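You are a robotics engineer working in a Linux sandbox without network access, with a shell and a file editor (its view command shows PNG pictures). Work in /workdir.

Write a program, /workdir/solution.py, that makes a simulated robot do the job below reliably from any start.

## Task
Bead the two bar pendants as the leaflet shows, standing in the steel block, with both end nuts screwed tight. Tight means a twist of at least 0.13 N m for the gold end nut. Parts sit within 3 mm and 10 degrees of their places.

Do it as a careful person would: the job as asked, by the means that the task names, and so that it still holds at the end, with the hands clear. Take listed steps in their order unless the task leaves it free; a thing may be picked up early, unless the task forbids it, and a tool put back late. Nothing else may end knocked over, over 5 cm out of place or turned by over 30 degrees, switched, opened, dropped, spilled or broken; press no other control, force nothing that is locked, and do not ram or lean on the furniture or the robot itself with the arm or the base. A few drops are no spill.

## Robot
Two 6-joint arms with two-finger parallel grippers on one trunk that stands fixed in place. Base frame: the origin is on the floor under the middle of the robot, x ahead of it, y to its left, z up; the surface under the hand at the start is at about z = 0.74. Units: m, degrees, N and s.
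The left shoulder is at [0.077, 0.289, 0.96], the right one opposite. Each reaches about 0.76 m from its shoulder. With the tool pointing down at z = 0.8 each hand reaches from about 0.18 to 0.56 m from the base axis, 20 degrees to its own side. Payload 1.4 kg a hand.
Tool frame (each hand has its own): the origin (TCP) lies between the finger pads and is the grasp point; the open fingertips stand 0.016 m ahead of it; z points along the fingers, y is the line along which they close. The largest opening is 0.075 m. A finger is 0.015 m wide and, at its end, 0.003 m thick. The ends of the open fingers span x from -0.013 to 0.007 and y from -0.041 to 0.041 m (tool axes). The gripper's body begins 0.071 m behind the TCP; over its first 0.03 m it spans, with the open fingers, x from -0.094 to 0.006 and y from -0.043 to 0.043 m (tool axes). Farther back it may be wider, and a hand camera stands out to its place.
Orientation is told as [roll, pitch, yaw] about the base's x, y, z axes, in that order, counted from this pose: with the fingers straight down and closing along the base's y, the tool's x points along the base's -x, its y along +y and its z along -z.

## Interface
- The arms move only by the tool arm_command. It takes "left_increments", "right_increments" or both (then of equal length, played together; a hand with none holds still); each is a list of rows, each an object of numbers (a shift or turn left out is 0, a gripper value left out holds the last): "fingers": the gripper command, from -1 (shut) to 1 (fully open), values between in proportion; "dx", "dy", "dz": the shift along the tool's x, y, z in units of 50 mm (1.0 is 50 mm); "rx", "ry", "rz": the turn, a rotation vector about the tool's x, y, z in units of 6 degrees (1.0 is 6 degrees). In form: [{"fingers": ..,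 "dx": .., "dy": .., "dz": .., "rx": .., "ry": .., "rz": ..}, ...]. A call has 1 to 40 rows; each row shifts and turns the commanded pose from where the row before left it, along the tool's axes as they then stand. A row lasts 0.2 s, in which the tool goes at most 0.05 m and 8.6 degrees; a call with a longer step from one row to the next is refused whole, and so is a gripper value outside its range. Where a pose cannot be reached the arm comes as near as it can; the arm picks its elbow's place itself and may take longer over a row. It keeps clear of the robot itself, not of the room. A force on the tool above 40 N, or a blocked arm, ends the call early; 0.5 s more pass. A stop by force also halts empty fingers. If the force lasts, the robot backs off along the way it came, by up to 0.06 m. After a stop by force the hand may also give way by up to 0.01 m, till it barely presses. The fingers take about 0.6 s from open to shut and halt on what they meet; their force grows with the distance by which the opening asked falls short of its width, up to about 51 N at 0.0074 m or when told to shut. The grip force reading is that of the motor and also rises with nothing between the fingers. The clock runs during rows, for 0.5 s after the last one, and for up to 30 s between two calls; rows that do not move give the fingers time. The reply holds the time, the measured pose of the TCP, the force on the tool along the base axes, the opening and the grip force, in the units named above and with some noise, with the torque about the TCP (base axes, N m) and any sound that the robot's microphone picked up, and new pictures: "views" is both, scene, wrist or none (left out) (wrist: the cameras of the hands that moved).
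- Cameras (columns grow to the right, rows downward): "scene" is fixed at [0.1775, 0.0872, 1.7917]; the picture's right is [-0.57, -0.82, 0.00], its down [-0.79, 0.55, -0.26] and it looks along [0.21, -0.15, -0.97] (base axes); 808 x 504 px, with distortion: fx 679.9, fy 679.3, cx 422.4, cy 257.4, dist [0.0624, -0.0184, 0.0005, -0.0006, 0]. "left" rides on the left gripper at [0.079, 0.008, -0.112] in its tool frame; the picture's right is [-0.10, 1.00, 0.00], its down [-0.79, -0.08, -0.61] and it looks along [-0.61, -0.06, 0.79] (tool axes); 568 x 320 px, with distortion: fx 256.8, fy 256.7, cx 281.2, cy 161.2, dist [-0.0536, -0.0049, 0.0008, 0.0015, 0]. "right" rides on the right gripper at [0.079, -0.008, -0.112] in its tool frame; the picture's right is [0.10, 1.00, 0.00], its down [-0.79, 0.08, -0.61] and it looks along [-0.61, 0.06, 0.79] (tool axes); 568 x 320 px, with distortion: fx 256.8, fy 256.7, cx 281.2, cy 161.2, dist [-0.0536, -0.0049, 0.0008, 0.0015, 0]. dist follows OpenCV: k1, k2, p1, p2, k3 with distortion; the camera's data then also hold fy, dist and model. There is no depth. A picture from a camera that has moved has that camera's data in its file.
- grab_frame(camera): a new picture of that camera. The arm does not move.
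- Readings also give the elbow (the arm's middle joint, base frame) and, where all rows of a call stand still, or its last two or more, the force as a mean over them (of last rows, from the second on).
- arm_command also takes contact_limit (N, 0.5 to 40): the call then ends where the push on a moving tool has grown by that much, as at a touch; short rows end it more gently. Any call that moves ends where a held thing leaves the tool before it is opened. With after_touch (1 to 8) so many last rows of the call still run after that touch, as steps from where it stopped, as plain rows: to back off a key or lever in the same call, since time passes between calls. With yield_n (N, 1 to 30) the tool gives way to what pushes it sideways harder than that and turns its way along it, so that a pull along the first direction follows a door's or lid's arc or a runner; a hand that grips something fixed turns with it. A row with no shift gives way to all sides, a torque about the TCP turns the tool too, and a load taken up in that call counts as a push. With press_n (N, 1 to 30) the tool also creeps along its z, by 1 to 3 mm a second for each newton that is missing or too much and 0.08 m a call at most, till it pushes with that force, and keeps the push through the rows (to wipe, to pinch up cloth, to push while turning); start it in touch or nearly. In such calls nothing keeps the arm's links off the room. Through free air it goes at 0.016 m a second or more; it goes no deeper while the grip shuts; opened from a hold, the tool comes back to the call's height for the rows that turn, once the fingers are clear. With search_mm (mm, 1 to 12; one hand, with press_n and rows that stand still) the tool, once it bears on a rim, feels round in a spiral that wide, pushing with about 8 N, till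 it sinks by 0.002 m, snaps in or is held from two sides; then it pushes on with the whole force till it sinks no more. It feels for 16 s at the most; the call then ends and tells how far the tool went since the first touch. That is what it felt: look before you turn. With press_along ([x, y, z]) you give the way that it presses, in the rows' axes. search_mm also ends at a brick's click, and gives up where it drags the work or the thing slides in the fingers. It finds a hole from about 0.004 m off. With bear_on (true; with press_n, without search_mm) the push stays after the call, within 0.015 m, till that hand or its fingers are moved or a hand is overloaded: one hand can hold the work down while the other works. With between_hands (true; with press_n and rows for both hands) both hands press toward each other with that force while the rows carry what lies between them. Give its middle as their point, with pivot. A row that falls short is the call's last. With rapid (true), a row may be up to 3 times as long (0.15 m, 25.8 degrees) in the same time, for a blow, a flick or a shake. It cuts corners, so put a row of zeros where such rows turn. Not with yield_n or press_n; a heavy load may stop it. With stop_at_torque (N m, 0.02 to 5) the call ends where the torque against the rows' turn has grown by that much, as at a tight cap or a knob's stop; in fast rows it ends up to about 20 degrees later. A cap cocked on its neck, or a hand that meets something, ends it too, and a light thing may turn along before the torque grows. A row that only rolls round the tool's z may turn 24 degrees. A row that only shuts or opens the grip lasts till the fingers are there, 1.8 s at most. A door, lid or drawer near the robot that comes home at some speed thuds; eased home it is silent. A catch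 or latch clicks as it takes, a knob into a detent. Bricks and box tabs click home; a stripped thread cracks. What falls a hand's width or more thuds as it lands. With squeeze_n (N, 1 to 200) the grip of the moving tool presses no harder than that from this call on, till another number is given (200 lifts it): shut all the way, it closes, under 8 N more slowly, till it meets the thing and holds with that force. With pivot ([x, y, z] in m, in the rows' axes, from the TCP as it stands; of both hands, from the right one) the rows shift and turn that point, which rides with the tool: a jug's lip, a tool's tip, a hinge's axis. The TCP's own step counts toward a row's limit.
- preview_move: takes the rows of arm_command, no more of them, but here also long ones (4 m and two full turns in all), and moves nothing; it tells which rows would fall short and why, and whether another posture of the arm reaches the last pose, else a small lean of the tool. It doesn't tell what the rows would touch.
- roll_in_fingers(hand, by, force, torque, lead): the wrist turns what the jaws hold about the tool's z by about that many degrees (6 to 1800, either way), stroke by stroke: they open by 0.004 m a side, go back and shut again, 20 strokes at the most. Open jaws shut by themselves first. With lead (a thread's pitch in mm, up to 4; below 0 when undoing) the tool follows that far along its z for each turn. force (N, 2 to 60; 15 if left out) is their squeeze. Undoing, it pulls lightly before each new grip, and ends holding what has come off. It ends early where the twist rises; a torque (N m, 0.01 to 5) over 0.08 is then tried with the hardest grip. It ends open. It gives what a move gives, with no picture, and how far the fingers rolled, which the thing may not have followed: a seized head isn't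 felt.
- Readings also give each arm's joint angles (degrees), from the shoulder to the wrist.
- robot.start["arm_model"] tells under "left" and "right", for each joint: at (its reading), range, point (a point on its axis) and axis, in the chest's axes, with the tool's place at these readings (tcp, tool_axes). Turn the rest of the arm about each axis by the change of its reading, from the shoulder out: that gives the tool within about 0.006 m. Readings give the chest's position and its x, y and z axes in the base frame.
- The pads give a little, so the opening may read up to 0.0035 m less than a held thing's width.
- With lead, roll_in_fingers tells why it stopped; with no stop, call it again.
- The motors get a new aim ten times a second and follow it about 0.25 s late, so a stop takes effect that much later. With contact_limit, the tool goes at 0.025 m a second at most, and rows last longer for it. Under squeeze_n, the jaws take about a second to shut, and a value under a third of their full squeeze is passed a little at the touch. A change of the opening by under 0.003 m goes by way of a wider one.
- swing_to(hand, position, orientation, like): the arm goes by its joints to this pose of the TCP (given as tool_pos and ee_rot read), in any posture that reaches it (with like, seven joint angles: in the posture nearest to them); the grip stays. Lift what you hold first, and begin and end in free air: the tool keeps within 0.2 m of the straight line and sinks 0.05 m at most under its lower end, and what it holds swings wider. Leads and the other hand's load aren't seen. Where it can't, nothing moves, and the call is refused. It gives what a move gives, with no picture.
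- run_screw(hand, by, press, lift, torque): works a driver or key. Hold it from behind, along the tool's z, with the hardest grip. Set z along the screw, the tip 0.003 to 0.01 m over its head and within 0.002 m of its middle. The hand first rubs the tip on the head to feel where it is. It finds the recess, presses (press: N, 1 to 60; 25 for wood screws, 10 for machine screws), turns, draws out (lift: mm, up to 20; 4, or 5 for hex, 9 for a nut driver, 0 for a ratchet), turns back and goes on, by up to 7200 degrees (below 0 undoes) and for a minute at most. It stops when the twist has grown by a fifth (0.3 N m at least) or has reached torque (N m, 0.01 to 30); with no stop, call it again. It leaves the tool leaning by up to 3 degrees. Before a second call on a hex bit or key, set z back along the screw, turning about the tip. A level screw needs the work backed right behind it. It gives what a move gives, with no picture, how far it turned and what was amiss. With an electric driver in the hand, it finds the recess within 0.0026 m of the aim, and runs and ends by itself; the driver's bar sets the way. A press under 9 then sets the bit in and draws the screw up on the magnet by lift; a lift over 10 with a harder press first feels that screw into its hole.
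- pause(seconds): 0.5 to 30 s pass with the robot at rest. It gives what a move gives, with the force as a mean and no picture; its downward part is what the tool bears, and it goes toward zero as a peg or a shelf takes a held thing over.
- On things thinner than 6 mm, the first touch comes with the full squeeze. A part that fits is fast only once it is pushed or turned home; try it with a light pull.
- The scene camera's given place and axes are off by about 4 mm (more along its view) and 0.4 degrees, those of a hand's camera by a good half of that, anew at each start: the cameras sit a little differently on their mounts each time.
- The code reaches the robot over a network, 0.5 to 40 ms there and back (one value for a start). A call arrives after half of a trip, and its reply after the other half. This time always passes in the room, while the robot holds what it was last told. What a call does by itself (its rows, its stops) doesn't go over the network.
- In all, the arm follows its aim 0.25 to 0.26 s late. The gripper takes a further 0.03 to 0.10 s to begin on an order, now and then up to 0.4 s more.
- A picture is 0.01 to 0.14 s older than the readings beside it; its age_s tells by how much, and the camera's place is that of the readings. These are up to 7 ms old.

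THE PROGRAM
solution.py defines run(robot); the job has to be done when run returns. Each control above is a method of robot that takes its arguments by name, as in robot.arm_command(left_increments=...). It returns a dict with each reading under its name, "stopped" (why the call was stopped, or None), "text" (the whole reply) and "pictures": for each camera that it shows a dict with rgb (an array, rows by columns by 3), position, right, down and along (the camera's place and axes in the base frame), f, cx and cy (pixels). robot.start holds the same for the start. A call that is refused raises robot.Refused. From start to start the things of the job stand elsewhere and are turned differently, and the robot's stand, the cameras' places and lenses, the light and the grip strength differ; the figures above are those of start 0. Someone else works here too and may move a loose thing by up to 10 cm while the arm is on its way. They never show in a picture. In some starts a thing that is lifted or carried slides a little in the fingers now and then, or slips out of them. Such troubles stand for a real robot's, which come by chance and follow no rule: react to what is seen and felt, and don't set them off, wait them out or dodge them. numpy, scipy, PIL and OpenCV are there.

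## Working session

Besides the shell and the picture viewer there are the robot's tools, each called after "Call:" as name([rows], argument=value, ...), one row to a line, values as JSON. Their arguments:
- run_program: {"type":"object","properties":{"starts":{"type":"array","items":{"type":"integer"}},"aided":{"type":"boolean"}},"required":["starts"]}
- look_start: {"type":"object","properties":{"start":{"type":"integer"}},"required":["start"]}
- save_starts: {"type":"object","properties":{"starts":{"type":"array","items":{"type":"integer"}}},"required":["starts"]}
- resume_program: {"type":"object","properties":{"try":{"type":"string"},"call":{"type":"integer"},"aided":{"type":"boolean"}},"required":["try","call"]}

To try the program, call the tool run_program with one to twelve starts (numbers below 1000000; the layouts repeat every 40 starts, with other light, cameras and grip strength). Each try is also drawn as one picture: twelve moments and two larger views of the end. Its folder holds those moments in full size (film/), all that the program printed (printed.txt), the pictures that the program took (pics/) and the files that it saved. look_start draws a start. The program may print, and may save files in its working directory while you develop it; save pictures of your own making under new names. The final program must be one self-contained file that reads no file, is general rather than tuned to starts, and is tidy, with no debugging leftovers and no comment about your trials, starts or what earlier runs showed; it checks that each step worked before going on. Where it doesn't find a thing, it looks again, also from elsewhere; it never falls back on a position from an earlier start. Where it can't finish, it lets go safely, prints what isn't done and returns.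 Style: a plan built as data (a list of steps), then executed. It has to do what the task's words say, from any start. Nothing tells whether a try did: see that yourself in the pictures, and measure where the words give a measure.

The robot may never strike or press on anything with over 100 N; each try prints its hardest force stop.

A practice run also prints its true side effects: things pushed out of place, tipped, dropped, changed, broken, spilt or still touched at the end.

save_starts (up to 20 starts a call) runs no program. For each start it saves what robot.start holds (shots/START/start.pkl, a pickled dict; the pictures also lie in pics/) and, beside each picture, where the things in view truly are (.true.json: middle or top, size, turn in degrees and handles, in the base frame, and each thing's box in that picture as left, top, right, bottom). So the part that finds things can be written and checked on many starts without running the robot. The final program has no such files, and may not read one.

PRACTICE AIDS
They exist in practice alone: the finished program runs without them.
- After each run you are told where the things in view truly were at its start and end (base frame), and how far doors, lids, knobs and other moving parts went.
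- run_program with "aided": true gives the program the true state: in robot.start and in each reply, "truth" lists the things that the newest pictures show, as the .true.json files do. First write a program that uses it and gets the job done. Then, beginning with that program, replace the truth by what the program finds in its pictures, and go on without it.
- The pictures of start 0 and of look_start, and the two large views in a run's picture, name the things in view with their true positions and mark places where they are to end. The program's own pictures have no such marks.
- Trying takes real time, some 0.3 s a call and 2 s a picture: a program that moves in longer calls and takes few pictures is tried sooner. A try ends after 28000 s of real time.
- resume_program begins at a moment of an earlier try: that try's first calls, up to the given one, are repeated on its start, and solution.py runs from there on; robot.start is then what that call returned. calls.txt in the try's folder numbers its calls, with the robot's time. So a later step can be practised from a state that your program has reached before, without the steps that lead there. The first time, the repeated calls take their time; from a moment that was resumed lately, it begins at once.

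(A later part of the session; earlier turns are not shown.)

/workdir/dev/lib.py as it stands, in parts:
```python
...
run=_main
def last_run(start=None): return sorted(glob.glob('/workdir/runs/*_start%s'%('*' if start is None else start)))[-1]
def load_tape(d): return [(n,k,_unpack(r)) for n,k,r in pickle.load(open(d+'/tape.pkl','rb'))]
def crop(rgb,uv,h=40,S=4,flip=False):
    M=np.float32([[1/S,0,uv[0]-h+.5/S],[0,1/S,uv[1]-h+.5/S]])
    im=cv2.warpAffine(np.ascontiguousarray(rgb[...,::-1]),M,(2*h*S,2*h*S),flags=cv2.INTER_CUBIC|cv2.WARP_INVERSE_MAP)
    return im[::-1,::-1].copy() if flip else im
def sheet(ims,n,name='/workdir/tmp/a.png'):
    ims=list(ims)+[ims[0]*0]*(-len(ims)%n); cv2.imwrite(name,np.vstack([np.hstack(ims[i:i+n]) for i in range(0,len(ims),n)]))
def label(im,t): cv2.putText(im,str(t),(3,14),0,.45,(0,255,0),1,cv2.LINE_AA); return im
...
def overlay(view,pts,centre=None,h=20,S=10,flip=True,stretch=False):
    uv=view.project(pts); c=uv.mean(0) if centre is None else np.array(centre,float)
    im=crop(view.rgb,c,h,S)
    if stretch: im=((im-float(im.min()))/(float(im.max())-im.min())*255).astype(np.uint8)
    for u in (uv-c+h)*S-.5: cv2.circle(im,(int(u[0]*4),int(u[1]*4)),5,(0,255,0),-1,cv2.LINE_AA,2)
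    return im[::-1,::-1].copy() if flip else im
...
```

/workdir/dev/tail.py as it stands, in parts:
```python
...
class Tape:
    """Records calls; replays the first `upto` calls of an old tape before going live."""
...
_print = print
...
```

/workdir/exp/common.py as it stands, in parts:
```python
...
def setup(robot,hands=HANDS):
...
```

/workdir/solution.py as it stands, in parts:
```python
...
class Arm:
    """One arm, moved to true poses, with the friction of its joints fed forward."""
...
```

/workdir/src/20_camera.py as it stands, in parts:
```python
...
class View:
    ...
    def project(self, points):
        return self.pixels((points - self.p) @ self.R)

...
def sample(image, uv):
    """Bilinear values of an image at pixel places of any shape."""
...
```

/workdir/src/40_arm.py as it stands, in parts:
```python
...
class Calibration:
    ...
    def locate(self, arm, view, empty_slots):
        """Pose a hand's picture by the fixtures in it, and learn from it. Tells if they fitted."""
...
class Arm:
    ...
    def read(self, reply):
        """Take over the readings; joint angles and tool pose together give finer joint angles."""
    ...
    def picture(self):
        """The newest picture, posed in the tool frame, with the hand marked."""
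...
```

```bash
cd /workdir && cat dev/build.py dev/tail.py dev/lib.py dev/strip.py exp/common.py
```

```text
"""build.py [final] | [experiment.py] [tape upto]"""
import sys,glob
def source(): return '\n\n'.join(open(f).read().rstrip('\n')+'\n' for f in sorted(glob.glob('/workdir/src/*.py')))
if __name__=='__main__':
    a=sys.argv[1:]; s=source()
    if a[:1]!=['final']:
        if a and a[0].endswith('.py'): s+='\n\n'+open(a.pop(0)).read()
        s+='\nMAIN = run\nRESUME = %r\n'%((a[0],int(a[1])) if a else (),)+open('/workdir/dev/tail.py').read()
    compile(s,'solution.py','exec'); open('/workdir/solution.py','w').write(s)


# ================================================================ development harness
import pickle as _pickle, os as _os, traceback as _tb
np.set_printoptions(precision=2, suppress=True, linewidth=190)


def _pack(r):
    r = dict(r)
    if r.get('pictures'):
        r['pictures'] = {k: dict(v, rgb=cv2.imencode('.png', v['rgb'])[1]) for k, v in r['pictures'].items()}
    return r


def _unpack(r):
    r = dict(r)
    if r.get('pictures'):
        r['pictures'] = {k: dict(v, rgb=cv2.imdecode(v['rgb'], 1)) for k, v in r['pictures'].items()}
    return r


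class ReplayEnd(BaseException):
    pass


class Tape:
    """Records calls; replays the first `upto` calls of an old tape before going live."""
    def __init__(s, robot, old=None, upto=None):
        s.robot = robot; s.old = _pickle.load(open(old, 'rb')) if old else None
        s.upto = (len(s.old) - 1 if upto is None else upto) if old else 0
        s.Refused = robot.Refused if robot else type('Refused', (Exception,), {})
        s.start = _unpack(s.old[0][2]) if old else robot.start
        s.log = [('start', {}, _pack(s.start))]; s.truth = s.start.get('truth'); s.pics = 0

    @property
    def n(s): return len(s.log) - 1

    def __getattr__(s, name):
        def call(**kw):
            i = len(s.log)
            if i <= s.upto:
                if s.old[i][0] != name: raise ReplayEnd(f'diverged at {i}: {name} for {s.old[i][0]}')
                s.log.append(s.old[i]); r = _unpack(s.old[i][2])
            elif s.robot is None: raise ReplayEnd('end of tape')
            else:
                r = getattr(s.robot, name)(**kw); s.log.append((name, kw, _pack(r)))
            if r.get('truth'): s.truth = r['truth']
            s.pics += len(r.get('pictures') or {})
            return r
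        return call


_print = print


def print(*a, **k):
    if globals().get('TAPE') is None or TAPE.robot is None: _print(*a, **k)
    elif TAPE.n >= TAPE.upto:
        with open('log.txt', 'a') as f: _print(*a, file=f)


def run(robot):
    global TAPE
    TAPE = Tape(robot, *RESUME)
    try:
        MAIN(TAPE)
    except Exception:
        print(_tb.format_exc()); _print(_tb.format_exc()[-300:])
    finally:
        _pickle.dump(TAPE.log, open('tape.pkl', 'wb'))
        _print('calls', TAPE.n, 'pictures', TAPE.pics)
import sys,glob,pickle
sys.path.insert(0,'/workdir/dev')
for _f in sorted(glob.glob('/workdir/src/*.py')): exec(compile(open(_f).read(),_f,'exec'))
_main=globals().get('run')
exec(open('/workdir/dev/tail.py').read())
run=_main
def last_run(start=None): return sorted(glob.glob('/workdir/runs/*_start%s'%('*' if start is None else start)))[-1]
def load_tape(d): return [(n,k,_unpack(r)) for n,k,r in pickle.load(open(d+'/tape.pkl','rb'))]
def crop(rgb,uv,h=40,S=4,flip=False):
    M=np.float32([[1/S,0,uv[0]-h+.5/S],[0,1/S,uv[1]-h+.5/S]])
    im=cv2.warpAffine(np.ascontiguousarray(rgb[...,::-1]),M,(2*h*S,2*h*S),flags=cv2.INTER_CUBIC|cv2.WARP_INVERSE_MAP)
    return im[::-1,::-1].copy() if flip else im
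def sheet(ims,n,name='/workdir/tmp/a.png'):
    ims=list(ims)+[ims[0]*0]*(-len(ims)%n); cv2.imwrite(name,np.vstack([np.hstack(ims[i:i+n]) for i in range(0,len(ims),n)]))
def label(im,t): cv2.putText(im,str(t),(3,14),0,.45,(0,255,0),1,cv2.LINE_AA); return im
def scatter(x,y,cols=None,size=420,title=''):
    x=np.array(x,float);y=np.array(y,float); im=np.full((size,size,3),255,np.uint8)
    def sc(v): lo,hi=v.min(),v.max(); hi+=1e-9; return lo,hi,40+(v-lo)/(hi-lo)*(size-55)
    a,b,u=sc(x); c,d,w=sc(y)
    for t in np.linspace(0,1,5):
        k=int(40+t*(size-55)); cv2.line(im,(k,0),(k,size),(225,)*3); cv2.line(im,(0,size-k),(size,size-k),(225,)*3)
        cv2.putText(im,'%.3g'%(a+t*(b-a)),(k-18,size-8),0,.35,(0,0,0)); cv2.putText(im,'%.3g'%(c+t*(d-c)),(0,size-k),0,.35,(0,0,0))
    for i in range(len(x)): cv2.circle(im,(int(u[i]),size-int(w[i])),3,(0,0,0) if cols is None else tuple(int(t) for t in cols[i]),-1)
    cv2.putText(im,title,(50,12),0,.45,(0,0,0)); return im
def overlay(view,pts,centre=None,h=20,S=10,flip=True,stretch=False):
    uv=view.project(pts); c=uv.mean(0) if centre is None else np.array(centre,float)
    im=crop(view.rgb,c,h,S)
    if stretch: im=((im-float(im.min()))/(float(im.max())-im.min())*255).astype(np.uint8)
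    for u in (uv-c+h)*S-.5: cv2.circle(im,(int(u[0]*4),int(u[1]*4)),5,(0,255,0),-1,cv2.LINE_AA,2)
    return im[::-1,::-1].copy() if flip else im
def replay(exp,tape,upto=None):
    """runs an experiment file on a tape, offline"""
    global TAPE
    TAPE=Tape(None,tape+'/tape.pkl',upto); exec(open(exp).read(),globals())
    try: run(TAPE)
    except ReplayEnd as e: _print(e)
"""strip.py run from [to] [h S n dy]: crops around the fingertips"""
import sys
exec(open('/workdir/dev/lib.py').read())
a=sys.argv[1:]; d=a[0] if '/' in a[0] else sorted(glob.glob('/workdir/runs/'+a[0]+'*'))[-1]
v=[int(x) for x in a[1:]]; v+= [0,9999,36,4,5,0][len(v):]
T=load_tape(d); ims=[]
for i,(n,k,r) in enumerate(T):
    if v[0]<=i<=v[1] and r.get('pictures'):
        for h,p in r['pictures'].items():
            if h=='scene': continue
            ims.append(label(crop(p['rgb'],(280,125-v[5]),v[2],v[3],True) if v[2] else np.ascontiguousarray(p['rgb'][::-1,::-1,::-1]),f'{i} {h[0]}'))
sheet(ims,v[4])
PARK={'left':np.array([0.22,0.42,0.97]),'right':np.array([0.22,-0.42,0.97])}
def truth(name): return [t for t in TAPE.truth if name in t['name']]
def setup(robot,hands=HANDS):
    global cal,arms
    B=np.array(truth('board')[0]['centre'])*[1,1,0]
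    cal=Calibration(B,B+BLOCK_ON_BOARD); arms={h:Arm(robot,h,cal) for h in HANDS}
    for h,a in arms.items():
        a.learn_mount(); a.anchor(); a.go((PARK[h],attitude(a.bearing(PARK[h]),5)))
    for h in hands:
        a=arms[h]; s=1 if h=='left' else -1
        for off,dy,ln,op in (([-.09,.12*s,.93],0,15,.04),([-.06,0,.90],-25,25,.02),([-.03,.05*s,.88],30,25,.03)):
            p=B+off; a.go((p,attitude(a.bearing(p)+dy,ln)),opening=op,look=True); ok=a.learn_mount(); look(a,f'cal {ok}')
        a.go((PARK[h],attitude(a.bearing(PARK[h]),5)))
    return B
def look(a,tag='',slots=()):
    v=a.picture(); p0,R0=a.pose; ok=cal.locate(a,v,slots); p,R=a.pose
    print(TAPE.n,tag,a.hand[0],ok,f'{v.fits.sum()}/{len(v.fits)}','pos',p*1e3,'jump',(p-p0)*1e3,np.degrees(rot_vector(R@R0.T)),'op %.1f'%(a.opening*1e3))
    return v
def state(a,tag=''):
    r=a.reply;h=a.hand
    print(TAPE.n,tag,'pos',a.pose[0]*1e3,'F',r[h+'_force'],'M',r[h+'_moment'],'op %.1f'%(a.opening*1e3),r[h+'_grip_force'],r['stopped'] or '',*[l for l in r['text'].split('\n') if not l.startswith(('t:','left_','right_','chest','left joints','right joints'))])
def layout():
    import pickle
    key=lambda t:np.array([x['centre'] for x in t if 'red' in x['name'] or 'green' in x['name'] or 'board' in x['name']])
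    me=TAPE.start['left_tool_pos']
    L=pickle.load(open('/workdir/dev/layouts.pkl','rb'))
    cs=np.array([t['centre'] for t in TAPE.start['truth'] if 'bead' in t['name']])
    return int(np.argmin([norm(cs[:,None]-np.array([t['centre'] for t in l])).min(1).sum() for l in L]))
```

```bash
cd /workdir && cat exp/e5.py exp/e6.py exp/e8.py exp/e9.py; ls runs/013_start2 runs/013_start2/*/ | head -50; nproc; free -g
```

```text
def run(robot):
    B=setup(robot); a=arms['right']; l=arms['left']; rng=np.random.default_rng(0)
    p0=B+[.01,-.035,.85]; R=attitude(a.bearing(p0),25)
    a.go((p0+[0,0,.06],R)); a.go((p0,R),look=True); look(a)
    for i in range(16):
        p=p0+rng.normal(0,1,3)*(.002 if i<8 else .0007); a.go((p,R),step=.003,look=True); print('   miss',(a.pose[0]-p)*1e3,end=' '); look(a)
    print(np.degrees(a.lag[1]),np.degrees(a.lag[-1]),np.degrees(cal.x[cal.index['right']][cal.PLAY]),cal.x[-3:]*1e3)
    bar=B+[.05,-.17,.7675]; R=attitude(22,22); G=np.array([.001,0,.0125])
    p=bar-R@G
    a.go((p0+[0,0,.04],R),(p+[0,0,.09],R),opening=.03); a.go((p+[0,0,.025],R),step=.015,look=True); look(a,'over')
    a.go((p+[0,0,.001],R),step=.005,look=True); look(a,'at')
    a.fingers(0,look=True,squeeze_n=30); state(a,'shut'); look(a); P,RR=a.pose; foot=(B+[.05,-.17,.752]-P)@RR; foot[1]=((B+[.05,-.17,.768]-P)@RR)[1]*-1+foot[1]; Rg=RR
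    for dz in(.003,.008,.016,.03):
        a.follow([(p+[0,0,dz],R)],step=.003); state(a,'lift'); 
    a.go((p+[0,0,.1],R),look=True); look(a,'up'); print(truth('bar'))

    print('foot',foot*1e3)
    slot=B+[.01,-.035,.776]
    def at(off): return (slot+np.array(off)/1e3-Rg@foot,Rg)
    a.go(at([0,0,40])); a.go(at([0,0,12]),step=.01,look=True); look(a,'over',('left',))
    for k,off in enumerate(([0,0],[1.5,0],[0,1.5],[-1.5,-1.5])):
        a.go(at([*off,3]),step=.003,look=True); look(a,'near',('left',)); P,RR=a.pose; print('  foot off',(P+RR@foot-slot)*1e3,truth('bar')[0])
        t=a.reply['t']
        a.send([{'dx':0.}]*5,press_n=6,search_mm=4,press_along=(-UP@RR).tolist(),look=True); state(a,'search %.1f s'%(a.reply['t']-t)); look(a,'',('left',)); P,RR=a.pose; print('  foot off',(P+RR@foot-slot)*1e3,truth('bar')[0],truth('block')[0]['centre'])
        a.anchor(); P,RR=a.pose
        a.follow([(P+[0,0,.025],RR)],step=.004); state(a,'out')
def run(robot):
    B=setup(robot); a=arms['right']; l=arms['left']; rng=np.random.default_rng(0)
    p0=B+[.01,-.035,.85]; R=attitude(a.bearing(p0),25)
    a.go((p0+[0,0,.06],R)); a.go((p0,R),look=True); look(a)
    for i in range(16):
        p=p0+rng.normal(0,1,3)*(.002 if i<8 else .0007); a.go((p,R),step=.003,look=True); print('   miss',(a.pose[0]-p)*1e3,end=' '); look(a)
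    print(np.degrees(a.lag[1]),np.degrees(a.lag[-1]),np.degrees(cal.x[cal.index['right']][cal.PLAY]),cal.x[-3:]*1e3)
    bar=B+[.05,-.17,.7675]; R=attitude(22,22); G=np.array([.001,0,.0125])
    p=bar-R@G
    a.go((p0+[0,0,.04],R),(p+[0,0,.09],R),opening=.03); a.go((p+[0,0,.025],R),step=.015,look=True); look(a,'over')
    a.go((p+[0,0,.001],R),step=.005,look=True); look(a,'at')
    a.fingers(0,look=True,squeeze_n=30); state(a,'shut'); look(a); P,RR=a.pose; foot=(B+[.05,-.17,.752]-P)@RR; foot[1]=((B+[.05,-.17,.768]-P)@RR)[1]*-1+foot[1]; Rg=RR
    for dz in(.003,.008,.016,.03):
        a.follow([(p+[0,0,dz],R)],step=.003); state(a,'lift'); 
    a.go((p+[0,0,.1],R),look=True); look(a,'up'); print(truth('bar'))

    print('foot',foot*1e3)
    slot=B+[.01,-.035,.776]
    def at(off): return (slot+np.array(off)/1e3-Rg@foot,Rg)
    a.go(at([0,0,40])); a.go(at([0,0,12]),step=.01,look=True); look(a,'over',('left',))
    for k,off in enumerate(([0,0],[1.5,0],[0,1.5],[-1.5,-1.5])):
        a.go(at([*off,3]),step=.003,look=True); look(a,'near',('left',)); P,RR=a.pose; print('  foot off',(P+RR@foot-slot)*1e3,truth('bar')[0])
        t=a.reply['t']
        a.send([{'dx':0.}]*5,press_n=6,search_mm=4,press_along=(-UP@RR).tolist(),look=True); state(a,'search %.1f s'%(a.reply['t']-t)); look(a,'',('left',)); P,RR=a.pose; print('  foot off',(P+RR@foot-slot)*1e3,truth('bar')[0],truth('block')[0]['centre'])
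        break

    a.anchor(); P,RR=a.pose
    a.fingers(.026); a.go((P+[0,0,.09],RR),step=.01,look=True); look(a,'up',('left',))
    bead=np.array([.535,-.05,.746]); R=attitude(a.bearing(bead),22); G=np.array([.001,0,.0116]); p=bead-R@G
    a.go((p+[0,0,.1],R)); a.go((p+[0,0,.025],R),step=.015,look=True); look(a,'over',('left',))
    a.go((p+[0,0,.004],R),step=.005,look=True); look(a,'near',('left',)); print(p*1e3)
    for dz in (.001,-.002,-.005):
        a.follow([(p+[0,0,dz],R)],step=.002); state(a,'down')
    look(a,'down',('left',))
    a.fingers(0,look=True,squeeze_n=15); state(a,'shut'); look(a,'',('left',)); P,RR=a.pose
    g=(bead-P)@RR; print('g',g*1e3); up=UP@RR
    a.go((p+[0,0,.12],R),look=True,step=.015); v=look(a,'up',('left',)); print(truth("white"))
    a.go((slot+[0,0,.11],attitude(a.bearing(slot),22)),look=True); look(a,'high',('left',))
    def held(v,g):
        P,RR=a.pose; c=P+RR@g; v.hidden[:]=False; ray=unit(c-v.p); e1=unit(np.cross(ray,UP)); e2=np.cross(UP,e1)
        d,_,f,_=fit_shape(v,BEAD+c,.002**2*(np.eye(3)-.99*np.outer(ray,ray)),(4,3,2,2))
        r2=unit(c+d-v.p); u=RR@up; c2=v.p+r2*((c-v.p)@u)/(r2@u)
        return (c2-P)@RR,f.mean()
    def rod(v):
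        S=flat(cal.fixtures().slots['right'].place)+UP*BLOCK_Z; v.hidden[:]=False
        d,_,f,_=fit_shape(v,COLLAR+S,np.diag([.001,.001,.0001])**2,(3,2,2)); d2,_,f2,_=fit_shape(v,ROD+S,np.diag([.001,.001,.0001])**2,(3,2,2))
        print('   collar',d*1e3,f.mean().round(2),'rod',d2*1e3,f2.mean().round(2)); return S+d*[1,1,0]+UP*.064
    g=g-up*(g@up)+up*(np.array([.0062,0,.016])@up+.006); print('g',g*1e3)
    R=attitude(a.bearing(slot),22)
    a.go((slot+[0,0,.085]-R@g,R),step=.01,look=True); v=look(a,'over',('left',)); g,f=held(v,g); print('g',g*1e3,f); tip=rod(v)
    fw=rot_z(np.radians(a.bearing(slot)))
    for off in ([0,0],[1,0],[-1,0],[0,1],[0,-1],[2,0],[-2,0],[0,2]):
        goal=tip+fw@[*off,0]/1e3
        for k in range(3):
            a.go((goal+[0,0,.009]-R@g,R),step=.003,look=k==0)
            if k==0: v=look(a,'near',('left',)); g2,f=held(v,g); print('g',g2*1e3,f); g=g2
            P,RR=a.pose; e=(P+RR@g-goal)@fw; print('   err',e*1e3)
            if norm(e[:2])<.0005: break
        for dz in (.005,-.001):
            a.follow([(goal+[0,0,dz]-R@g,R)],step=.002,look=dz<0); P,RR=a.pose; print('  >>',off,(P+RR@g-tip)@fw*1e3,a.reply['right_force'])
        v=look(a,'',('left',)); print([(t['centre'],t['tilt']) for t in truth('white')+truth('bar') if abs(t['centre'][1]+.035)<.02])
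        P,RR=a.pose; a.follow([(goal+[0,0,.016]-R@g,R)],step=.004)
    def held(v,g,shape=BEAD):
        P,RR=a.pose; c=P+RR@g; v.hidden[:]=False; ray=unit(c-v.p); e1=unit(np.cross(ray,UP)); e2=np.cross(UP,e1)
        d,_,f,_=fit_shape(v,shape+c,.002**2*(np.eye(3)-.99*np.outer(ray,ray)),(4,3,2,2))
        r2=unit(c+d-v.p); u=RR@up; c2=v.p+r2*((c-v.p)@u)/(r2@u)
        return (c2-P)@RR,f.mean()
    def rod(v):
        S=flat(cal.fixtures().slots['right'].place)+UP*BLOCK_Z; v.hidden[:]=False
        d,_,f,_=fit_shape(v,COLLAR+S,np.diag([.001,.001,.0001])**2,(3,2,2)); d2,_,f2,_=fit_shape(v,ROD+S,np.diag([.001,.001,.0001])**2,(3,2,2))
        print('   collar',d*1e3,f.mean().round(2),'rod',d2*1e3,f2.mean().round(2)); return S+d2*[1,1,0]+UP*.064

    def show(name): print([(t['centre'],t['tilt'],t['yaw']) for t in truth(name)+truth('bar') if norm(np.array(t['centre'][:2])-slot[:2])<.02])
    def enter(g,R,half,depth,shape):
        a.go((slot+[0,0,.064+half+.016]-R@g,R),step=.01,look=True); v=look(a,'over',('left',)); g,f=held(v,g,shape); print('g',g*1e3,f); tip=rod(v)
        def err(): P,RR=a.pose; e=P+RR@g-tip-UP*half; print('    err',e@fw*1e3); return e
        for attempt in range(3):
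            e=err(); a.nudge(g,-e+UP*.008,look=True); look(a,'',('left',))
            e=err(); a.nudge(g,-e+UP*.003); e=err()
            for k in range(3):
                if norm(e[:2])<.0006: break
                a.nudge(g,-flat(e)); e=err()
            a.nudge(g,-e-UP*depth,look=True); look(a,'',('left',)); e=err(); state(a)
            if e[2]<-depth+.0015: return g,tip
            a.go((tip+[0,0,half+.012]-R@g,R),step=.005)
        return g,tip
    g=g-up*(g@up)+up*(np.array([.0062,0,.016])@up+.006)
    R=attitude(a.bearing(slot),22); fw=rot_z(np.radians(a.bearing(slot)))
    g,tip=enter(g,R,.006,.004,BEAD); show('white')
    a.follow([(tip+[0,0,-.015]-R@g,R)],step=.004,look=True); look(a,'',('left',)); show('white')
    a.fingers(.024,look=True); state(a,'released'); look(a,'',('left',)); show('white')
    a.go((tip+[0,0,.04]-R@g,R),step=.01)
    nut=np.array([.377,-.091,.758]); R=attitude(20,15); G=np.array([0,0,.0094]); p=nut-R@G
    a.go((p+[0,0,.12],R)); a.go((p+[0,0,.02],R),step=.02,look=True); look(a,'over',('left',))
    P,RR=a.pose; a.nudge(G,nut+UP*.003-P-RR@G,step=.004); P,RR=a.pose; a.nudge(G,nut-UP*.002-P-RR@G); state(a,'down')
    a.fingers(0,look=True,squeeze_n=20); state(a,'shut'); look(a,'',('left',)); P,RR=a.pose
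    g=(nut-P)@RR; up=UP@RR; print('g',g*1e3); g=g-up*(g@up)+up*(np.array([.0062,0,.016])@up+.008); print('g',g*1e3)
    NUT=rings([(6.5,-8),(6.5,1.5)]+[(6.5*np.cos(t),1.5+6.5*np.sin(t)) for t in np.linspace(.2,1.5,7)])
    a.go((p+[0,0,.13],R),step=.02); b=a.bearing(slot); R=attitude(b+55,15); a.go((slot+[0,0,.11]-R@g,R))
    g,tip=enter(g,R,.008,.003,NUT); show('nut')
    for k in range(4):
        P,RR=a.pose; z=(P+RR@g)[2]; c=flat(tip)+UP*z
        def ring(y0,y1): return [(c-attitude(b+y,15)@g,attitude(b+y,15)) for y in np.linspace(y0,y1,15)[1:]]
        a.follow(ring(55,-55),turn=8.3,push=-1.5*UP,look=True); state(a,'turned'); look(a,'',('left',)); show('nut'); P,RR=a.pose; print((P+RR@g-tip)*1e3,np.degrees(a.last_aim-a.q))
        a.fingers(.022,look=True); show('nut'); a.follow(ring(-55,55),turn=8.3); a.fingers(0,squeeze_n=20); state(a,'shut')
runs/013_start2:
calls.txt
film
film.png
pics
printed.txt
solution.py
tape.pkl

runs/013_start2/film/:
00_134s.png
01_144s.png
02_153s.png
03_153s.png
04_162s.png
05_172s.png
06_182s.png
07_192s.png
08_203s.png
09_203s.png
10_214s.png
11_220s.png

runs/013_start2/pics/:
077_right.json
077_right.png
078_right.json
078_right.png
080_right.json
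080_right.png
085_right.json
085_right.png
087_right.json
087_right.png
088_right.json
088_right.png
091_right.json
091_right.png
095_right.json
095_right.png
099_right.json
099_right.png
100_right.json
100_right.png
102_right.json
102_right.png
103_right.json
103_right.png
105_right.json
105_right.png
2
               total        used        free      shared  buff/cache   available
Mem:               3           0           3           0           0           3
Swap:              0           0           0
```

View /workdir/start0/pics/000_scene.png

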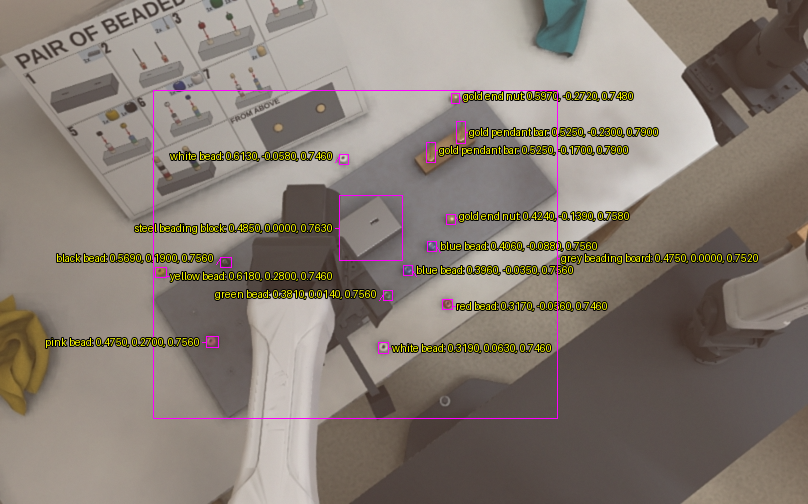

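View /workdir/start0/pics/000_left.png

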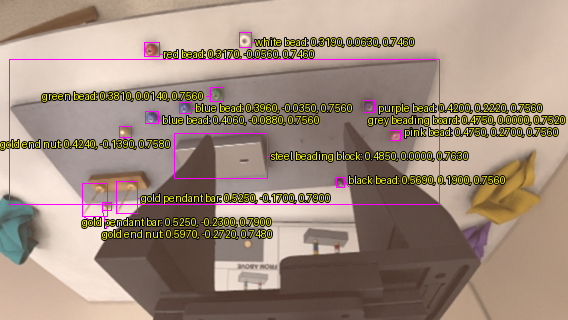

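```bash
cd /workdir && cat > tmp/t.py <<'E'
exec(open('/workdir/dev/lib.py').read())
exec(open('/workdir/exp/common.py').read())
VIEWS=[]
_look=look
def look(a,tag='',slots=()):
    v=a.picture(); ok=cal.locate(a,v,slots); VIEWS.append(v); return v
ims=[]
for d in ('015_start18','015_start31'):
    VIEWS.clear(); TAPE=Tape(None,'/workdir/runs/'+d+'/tape.pkl')
    try: B=setup(TAPE)
    except ReplayEnd as e: _print(e)
    B=np.array([t for t in TAPE.start['truth'] if 'board' in t['name']][0]['centre'])*[1,1,0]
    for v in VIEWS[:3:2]:
        x,y=np.meshgrid(np.arange(.11,-.11,-.0005),np.arange(.31,.0,-.0005),indexing='ij')
        im=sample(v.rgb.astype(np.float32),v.project(np.dstack([x,y,x*0+.75])+B))[...,::-1]
        m=np.median(im); im=np.clip((im-m)*4+128,0,255).astype(np.uint8).copy()
        for t in np.arange(-.1,.11,.05): cv2.putText(im,'%.2f'%t,(0,int((.11-t)/.0005)),0,.4,(0,255,0))
        for t in np.arange(0.05,.31,.05): cv2.putText(im,'|%.2f'%t,(int((.31-t)/.0005),435),0,.4,(0,255,0))
        ims.append(im[:440,:620])
sheet(ims,2)
for t in TAPE.start['truth']: _print(t)
E
python3 tmp/t.py | cut -c1-260
```

```text
{'name': 'gold pendant bar', 'centre': [0.475, -0.12, 0.79], 'size': [0.014, 0.014, 0.076], 'yaw': -90.0, 'tilt': 0, 'foot_top_z': [0.752, 0.828]}
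{'name': 'red bead', 'centre': [0.379, 0.079, 0.756], 'size': [0.015, 0.015, 0.012], 'yaw': -112.0, 'tilt': 0, 'foot_top_z': [0.75, 0.762]}
{'name': 'white bead', 'centre': [0.521, -0.001, 0.756], 'size': [0.015, 0.015, 0.012], 'yaw': -90.0, 'tilt': 0, 'foot_top_z': [0.75, 0.762]}
{'name': 'black bead', 'centre': [0.615, 0.275, 0.746], 'size': [0.015, 0.015, 0.012], 'yaw': 77.0, 'tilt': 0, 'foot_top_z': [0.74, 0.752]}
{'name': 'white bead', 'centre': [0.56, 0.275, 0.746], 'size': [0.015, 0.015, 0.012], 'yaw': -6.0, 'tilt': 0, 'foot_top_z': [0.74, 0.752]}
{'name': 'gold pendant bar', 'centre': [0.475, -0.18, 0.79], 'size': [0.014, 0.014, 0.076], 'yaw': -90.0, 'tilt': 0, 'foot_top_z': [0.752, 0.828]}
{'name': 'green bead', 'centre': [0.497, 0.067, 0.756], 'size': [0.015, 0.015, 0.012], 'yaw': 13.0, 'tilt': 0, 'foot_top_z': [0.75, 0.762]}
{'name': 'blue bead', 'centre': [0.415, 0.236, 0.756], 'size': [0.015, 0.015, 0.012], 'yaw': 102.0, 'tilt': 0, 'foot_top_z': [0.75, 0.762]}
{'name': 'yellow bead', 'centre': [0.33, 0.341, 0.756], 'size': [0.015, 0.015, 0.012], 'yaw': -91.0, 'tilt': 0, 'foot_top_z': [0.75, 0.762]}
{'name': 'blue bead', 'centre': [0.509, 0.187, 0.756], 'size': [0.015, 0.015, 0.012], 'yaw': 77.0, 'tilt': 0, 'foot_top_z': [0.75, 0.762]}
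{'name': 'gold end nut', 'centre': [0.55, -0.112, 0.746], 'size': [0.013, 0.013, 0.016], 'yaw': -114.0, 'tilt': 90, 'foot_top_z': [0.738, 0.754]}
{'name': 'gold end nut', 'centre': [0.408, -0.209, 0.758], 'size': [0.013, 0.013, 0.016], 'yaw': -141.0, 'tilt': 0, 'foot_top_z': [0.75, 0.766]}
{'name': 'purple bead', 'centre': [0.37, 0.272, 0.756], 'size': [0.015, 0.015, 0.012], 'yaw': -90.0, 'tilt': 0, 'foot_top_z': [0.75, 0.762]}
{'name': 'pink bead', 'centre': [0.425, 0.32, 0.756], 'size': [0.015, 0.015, 0.012], 'yaw': -90.0, 'tilt': 0, 'foot_top_z': [0.75, 0.762]}
{'name': 'steel beading block', 'centre': [0.435, 0.05, 0.763], 'size': [0.13, 0.064, 0.026], 'yaw': -90.0, 'tilt': 0, 'foot_top_z': [0.75, 0.776]}
{'name': 'grey beading board', 'centre': [0.425, 0.05, 0.752], 'size': [0.62, 0.22, 0.024], 'yaw': -90.0, 'tilt': 0, 'foot_top_z': [0.74, 0.764]}
```

View /workdir/tmp/a.png

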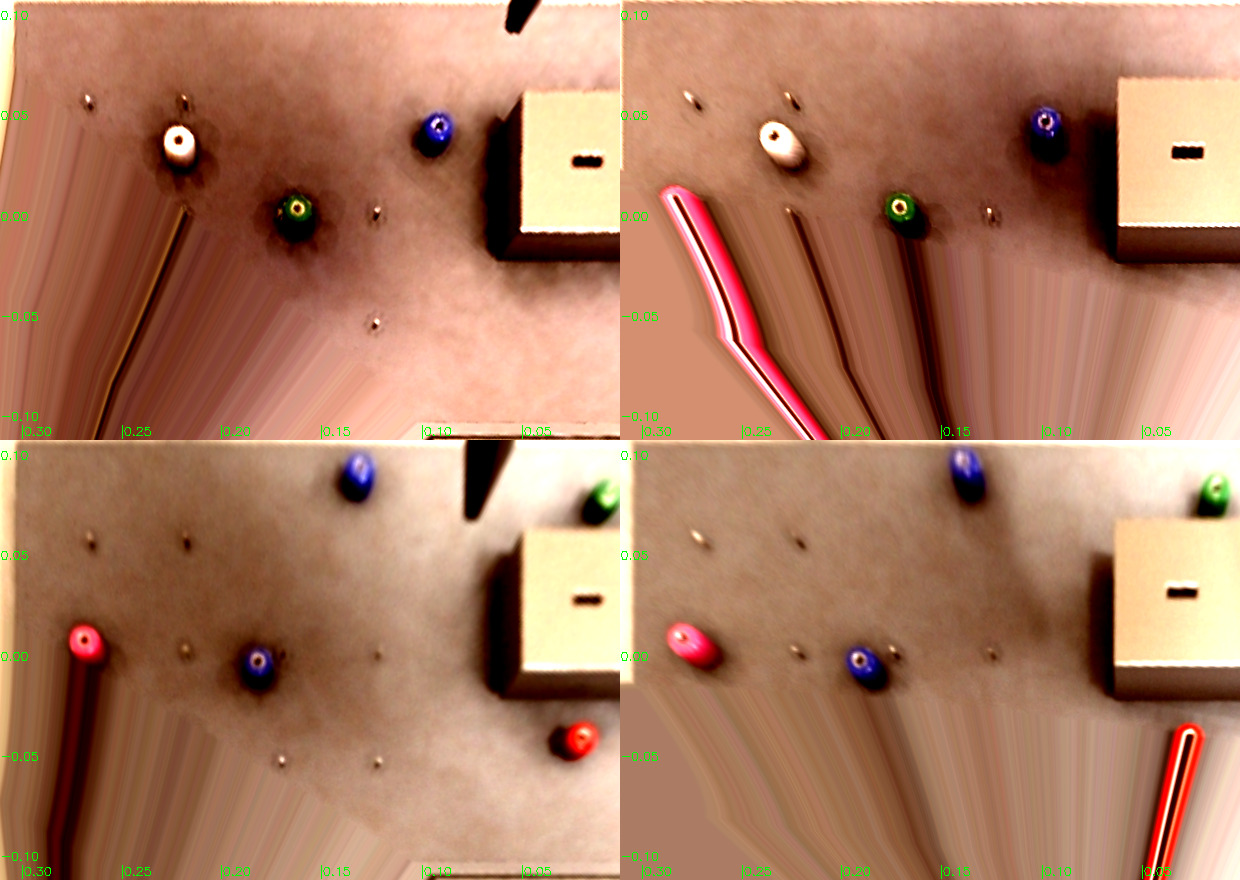

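```bash
cd /workdir && cat > tmp/t.py <<'E'
exec(open('/workdir/dev/lib.py').read())
exec(open('/workdir/exp/common.py').read())
VIEWS=[]
def look(a,tag='',slots=()):
    v=a.picture(); ok=cal.locate(a,v,slots); VIEWS.append(v); return v
ims=[];c=[]
PINS=[(x,y) for x in (-.055,0,.055) for y in (.126,.174,.222,.27)]
for d in ('015_start18','015_start31','015_start37'):
    VIEWS.clear(); TAPE=Tape(None,'/workdir/runs/'+d+'/tape.pkl')
    try: B=setup(TAPE)
    except ReplayEnd as e: _print(e)
    B=np.array([t for t in TAPE.start['truth'] if 'board' in t['name']][0]['centre'])*[1,1,0]
    for v in VIEWS[3:4]:
        x,y=np.meshgrid(np.arange(.11,-.11,-.001),np.arange(.0,-.32,-.001),indexing='ij')
        im=sample(v.rgb.astype(np.float32),v.project(np.dstack([x,y,x*0+.75])+B))[...,::-1]
        m=np.median(im); im=np.clip((im-m)*3+128,0,255).astype(np.uint8).copy()
        ims.append(im[:220,:320])
    v=VIEWS[2]
    for p in ((.055,.222),(.055,.27),(0,.126),(0,.174)):
        c.append(overlay(v,B+[[*p,.75],[*p,.756]],h=12,S=10,stretch=True))
a=np.hstack(ims); b=np.vstack([np.hstack(c[i:i+4]) for i in (0,4,8)]); cv2.imwrite('tmp/a.png',np.vstack([a,b]))
E
python3 tmp/t.py | cut -c1-260
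cat > tmp/t2.py <<'E'
exec(open('/workdir/dev/lib.py').read())
exec(open('/workdir/exp/common.py').read())
LOG=[]
_f=Arm.follow
def follow(self,*a,**k):
    r=_f(self,*a,**k); LOG.append((TAPE.n,self.hand,self.last_travel.copy(),self.last_aim-self.q,self.q.copy(),self.anchored)); return r
Arm.follow=follow
def print(*a): pass
T=load_tape(last_run(2).replace('014','012')); _print(len(T))
s=open('/workdir/runs/012_start2/solution.py').read()
i=s.index('def run(robot)'); j=s.index('MAIN = run'); exec(s[i:j])
TAPE=Tape(None,'/workdir/runs/012_start2/tape.pkl')
try: run(TAPE)
except BaseException as e: _print(repr(e))
for n,h,t,b,q,a in LOG[-34:]: _print(n,h[0],np.degrees(t),np.degrees(b),a)
E
python3 tmp/t2.py
```

```text
103
TypeError("print() got an unexpected keyword argument 'end'")
2 l [ 53.94 -25.9   -0.04  -5.96  -1.37 -17.15] [-0.05 -0.42 -0.19 -0.31 -0.16 -0.13] True
4 r [-78.69   4.47  -1.81 -13.58   1.86  41.7 ] [-0.17  0.09 -0.24 -0.53  0.35 -0.06] True
5 l [-75.88  18.01  -9.62 -20.25  -0.16  -6.73] [-0.34  0.86 -1.17 -0.02 -0.39 -0.4 ] True
6 l [-10.01  16.27 -10.15 -14.66 -10.52 -25.27] [-0.22  0.56 -0.45 -0.37 -0.4  -0.36] True
7 l [ 3.85  1.36 -0.4   2.2  24.48 55.15] [ 0.15  0.41 -0.38  0.04  0.69  0.58] True
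8 l [ 81.56   6.68 -12.03  37.11   0.19 -32.84] [ 0.41  0.23 -0.69  0.39  0.11 -0.39] True
9 r [ 75.66  17.23  -9.59 -20.47   0.06   6.54] [ 0.58  0.44 -0.79 -0.23  0.02  0.35] True
10 r [ 13.63  18.21 -12.02 -12.3  -12.58 -24.38] [ 0.36  0.81 -0.92 -0.29 -0.59 -0.27] True
11 r [-12.63   1.04  -0.29   1.84  23.85  54.5 ] [-0.38  0.41 -0.65  0.36  0.59  0.64] True
12 r [-75.28   5.46 -11.43  37.49 -13.51 -30.19] [-0.43  0.06 -0.56  0.53 -0.45 -0.36] True
13 r [ 75.44  33.76 -25.65 -32.02   0.87  13.1 ] [ 0.37  0.5  -0.79 -0.17  0.35  0.37] True
14 r [  0.09   4.54   7.8  -12.45  -0.14  -0.05] [ 0.25  0.39  1.   -0.72 -0.4  -0.19] True
15 r [-0.02 -0.25  0.33 -0.08  0.05  0.21] [-0.05 -0.99  0.85 -0.42  0.41  0.38] True<string>:28: RuntimeWarning: invalid value encountered in divide
<string>:28: RuntimeWarning: invalid value encountered in cast
```

View /workdir/tmp/a.png

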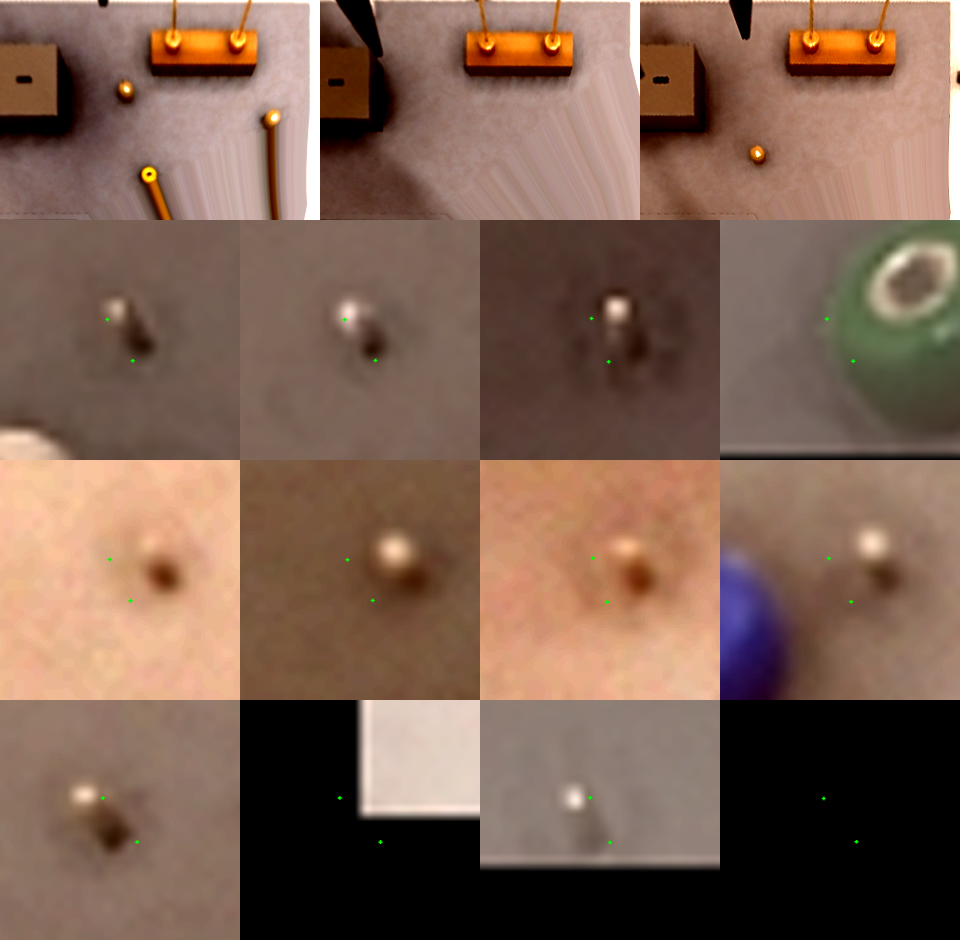

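```bash
cd /workdir && sed -i 's/def print(\*a): pass/def print(*a,**k): pass/; s/LOG\[-34:\]/LOG[-40:]/' tmp/t2.py && python3 tmp/t2.py; grep -n "err\|>>" runs/012_start2/printed.txt runs/013_start2/printed.txt | cut -d: -f3- | head -70
```

```text
103
63 r [-0.03 -1.28 -2.28  3.68  0.06  0.1 ] [-0.23 -1.07 -0.55  0.34  0.44  0.3 ] True
64 r [ 0.    0.51  0.83 -1.4  -0.03 -0.06] [ 0.01  0.82  0.43 -0.47 -0.41 -0.2 ] True
65 r [ 0.02  0.14 -0.23  0.07 -0.02  0.03] [ 0.07  0.72 -0.61 -0.07 -0.26  0.36] True
66 r [ 0.01 -0.    0.2  -0.48 -0.02  0.03] [-0.05 -0.15  0.82 -0.75 -0.18  0.28] True
67 r [-0.01  0.35  0.65 -1.04 -0.01 -0.02] [-0.1   0.93  0.66 -0.26 -0.18  0.02] True
68 r [-0.09  0.71  0.74 -0.95 -0.02  0.09] [-0.4   0.75  0.48 -0.33 -0.15  0.41] True
69 r [-0.01 -1.33 -2.21  3.63  0.15  0.08] [-0.07 -1.21 -0.41  0.14  0.46  0.38] True
70 r [ 0.08 -0.24  1.88 -1.9  -0.    0.01] [ 0.03 -0.93  0.96 -0.8   0.02  0.24] True
71 r [-0.24 -0.1   0.3  -0.27  0.    0.04] [-0.5  -0.94  0.95 -0.82  0.02  0.35] True
72 r [-0.19 -0.11  0.28 -0.26 -0.   -0.01] [-0.32 -0.95  0.67 -0.41 -0.04  0.02] True
73 r [-0.    0.21  0.49 -0.66 -0.01  0.02] [ 0.06  0.72  1.03 -0.23 -0.13  0.2 ] True
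74 r [ 0.02  0.51  1.06 -0.88 -0.01 -0.02] [ 0.16  1.25  1.35  0.48 -0.21 -0.05] True
75 r [-0.   -0.87 -1.33  4.53 -0.04  0.08] [-0.23 -0.99 -0.55  0.16 -0.38  0.28] True
76 r [ 0.16  0.58  0.83 -1.57 -0.04 -0.21] [ 0.24  0.6   0.44 -0.21 -0.36 -0.45] True
77 r [ 0.03 -0.19 -0.22  0.36  0.16 -0.18] [ 0.14 -1.02 -0.72  0.24  0.57 -0.33] True
78 r [ 0.01 -0.14  0.08 -0.16  0.11 -0.09] [-0.01 -1.    0.69 -0.34  0.49 -0.32] True
79 r [ 0.02  0.2   0.51 -0.64  0.03 -0.1 ] [ 0.1   0.85  0.73 -0.17  0.34 -0.29] True
80 r [ 0.03  0.66  0.79 -0.87 -0.01 -0.07] [ 0.11  1.35  1.18  0.18 -0.1  -0.25] True
81 r [-0.04 -0.7  -1.51  4.13 -0.01  0.02] [-0.29 -0.9  -0.94  0.74 -0.16  0.18] True
82 r [-0.25  0.48  0.75 -1.09  0.08  0.19] [-0.39  0.77  0.13  0.03  0.46  0.58] True
83 r [-0.09  0.05 -0.53  0.54  0.01  0.23] [-0.35  0.66 -0.94  0.51  0.1   0.63] True
84 r [-0.04 -0.04 -0.13  0.11  0.02  0.25] [-0.3  -0.89 -0.47  0.06  0.22  0.61] True
85 r [ 0.02  0.32  0.84 -1.18  0.02  0.23] [ 0.03  0.77  0.91 -0.68  0.19  0.39] True
86 r [ 0.07  0.58  1.05 -1.47  0.01  0.04] [0.14 1.25 1.2  0.42 0.13 0.36] True
87 r [-0.1  -0.81 -1.39  4.31  0.03  0.05] [-0.24 -0.78 -0.42  0.08  0.15  0.34] True
88 r [ 0.23  0.99  0.68 -1.56 -0.29 -0.15] [ 0.38  0.49  0.84 -0.61 -0.58 -0.41] True
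89 r [ 0.1  -0.27  0.25 -0.2  -0.13 -0.15] [ 0.25 -1.07  0.78 -0.42 -0.3  -0.  ] True
90 r [ 0.   -0.21  0.18  0.04  0.16  0.23] [-0.06 -1.02  0.58  0.05  0.39  0.45] True
91 r [-0.04  0.15  0.46 -1.15 -0.07  0.1 ] [-0.34  0.56  0.97 -0.64 -0.3   0.41] True
92 r [-0.02  0.4   1.07 -1.4   0.15  0.06] [-0.07  0.27  0.92 -0.7   0.26  0.34] True
93 r [-0.06 -1.81 -1.71  3.25 -0.18  0.06] [-0.24 -1.13 -0.51  0.28 -0.52  0.29] True
94 r [ 0.08 -0.56  2.41 -1.97 -0.07 -0.06] [ 0.26 -1.28  0.84 -0.69 -0.53 -0.28] True
95 r [-0.01 -0.49  0.27 -0.26 -0.06 -0.02] [ 0.03 -1.39  0.79 -0.43 -0.56 -0.19] True
96 r [-0.01 -0.16  0.64 -0.75 -0.07 -0.06] [-0.03 -1.07  1.26 -1.16 -0.5  -0.23] True
97 r [ 0.04  0.35  1.33 -1.89 -0.05  0.  ] [ 0.2   0.37  0.9  -0.86 -0.49  0.15] True
98 r [-0.06 -1.7  -1.79  3.12 -0.02  0.09] [-0.27 -1.24 -0.26  0.07 -0.19  0.41] True
99 r [ 0.34  0.61  0.83 -1.58 -0.1  -0.25] [ 0.27  0.28  0.8  -0.61 -0.52 -0.31] True
100 r [ 0.07 -0.05  0.63 -0.93 -0.06 -0.09] [ 0.24 -0.93  1.11 -0.63 -0.46 -0.34] True
101 r [ 0.01  0.52  1.15 -1.33 -0.01 -0.11] [ 0.02  1.03  1.47  0.24 -0.16 -0.2 ] True
102 r [-0.06 -0.92 -1.23  4.18 -0.01  0.06] [-0.25 -0.95 -0.53  0.33  0.01  0.38] True
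   err [0.63 1.6  8.31]
   err [-1.16  0.81  8.53]
   err [-0.47  0.55  7.91]
  >> [0, 0] [0.37 0.43 5.82] [0.3, 0.2, 1.9]
  >> [0, 0] [-0.06 -0.04 -1.  ] [-0.6, -0.1, 0.3]
   err [-0.78 -0.09  8.92]
   err [-0.92  0.03  9.54]
   err [0.06 0.18 9.77]
  >> [1, 0] [2.78 0.91 6.81] [-1.7, -1.0, 2.5]
  >> [1, 0] [ 1.06  0.4  -1.34] [0.6, 0.3, 1.2]
   err [0.42 1.81 9.49]
   err [0.34 1.38 9.35]
   err [0.46 0.12 8.31]
  >> [-1, 0] [ 2.63 -0.04  6.97] [-0.6, 0.3, 1.8]
  >> [-1, 0] [ 8.75 -0.48  6.98] [1.4, 1.2, 5.0]
   err [-0.12 -0.86  6.89]
   err [-0.48 -0.51  8.27]
   err [ 0.64 -0.27  8.33]
  >> [0, 1] [2.37 0.88 6.76] [-2.4, -2.6, 2.0]
  >> [0, 1] [7.62 1.27 6.84] [0.2, -0.6, 5.2]
   err [-0.71  0.8   7.24]
   err [-0.39  0.45  8.14]
   err [ 0.54  0.12 10.37]
  >> [0, -1] [ 1.13 -1.37  6.94] [0.2, 0.8, 2.2]
  >> [0, -1] [ 8.71 -0.15  6.77] [1.1, -0.9, 4.4]
   err [ 0.14 -0.51  8.18]
   err [ 0.85 -0.31  8.44]
   err [-1.94  0.68  7.37]
  >> [2, 0] [ 3.22 -0.16  5.84] [-0.1, -0.3, 0.6]
  >> [2, 0] [ 2.07  0.63 -2.49] [0.1, -0.2, 1.0]
   err [-0.49  0.18  6.63]
   err [0.28 0.25 6.37]
  >> [-2, 0] [-1.46 -0.02  6.3 ] [0.7, 0.6, -0.1]
  >> [-2, 0] [-2.6   0.35 -2.12] [0.2, -0.1, 1.3]
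   err [-0.33 -0.34  6.96]
  >> [0, 2] [2.22 2.   7.13] [-0.1, 0.6, -0.2]
  >> [0, 2] [9.02 2.51 6.57] [1.3, 1.0, 4.4]
    err [-0.86  1.91 17.12]
    err [-0.56 -0.22  6.12]
    err [-0.53  1.07  2.6 ]
    err [1.88 0.15 3.22]
    err [-1.09 -0.37  2.88]
    err [1.94 0.67 3.87]
    err [-1.59  0.36 -5.86]
    err [ 1.67  1.23 16.42]
    err [-1.27 -0.39  5.78]
    err [-0.51  0.3   0.25]
    err [-0.19 -0.44 -3.05]
```

```bash
cd /workdir && cat > tmp/t.py <<'E'
exec(open('/workdir/dev/lib.py').read())
T=load_tape('/workdir/runs/013_start2')
idx=[i for i,(n,k,r) in enumerate(T) if r.get('pictures')]
_print(idx)
ims=[]
for i in (31,32,33,38,40,41,47,48): 
    j=min(idx,key=lambda a:abs(a-i)); p=T[j][2]['pictures']['right']; ims.append(label(crop(p['rgb'],(280,115),42,4,True),j))
for j in idx[-14:-10]:
    p=T[j][2]['pictures']['right']; ims.append(label(crop(p['rgb'],(280,115),42,4,True),j))
sheet(ims,4)
E
python3 tmp/t.py
```

```text
[0, 5, 6, 7, 9, 10, 11, 14, 15, 16, 17, 18, 19, 20, 21, 22, 23, 24, 25, 26, 27, 28, 29, 30, 32, 33, 34, 39, 41, 42, 43, 46, 48, 49, 53, 54, 55, 56, 57, 58, 63, 64, 65, 68, 71, 74, 75, 77, 78, 79, 82, 83, 86, 87, 90, 91]
```

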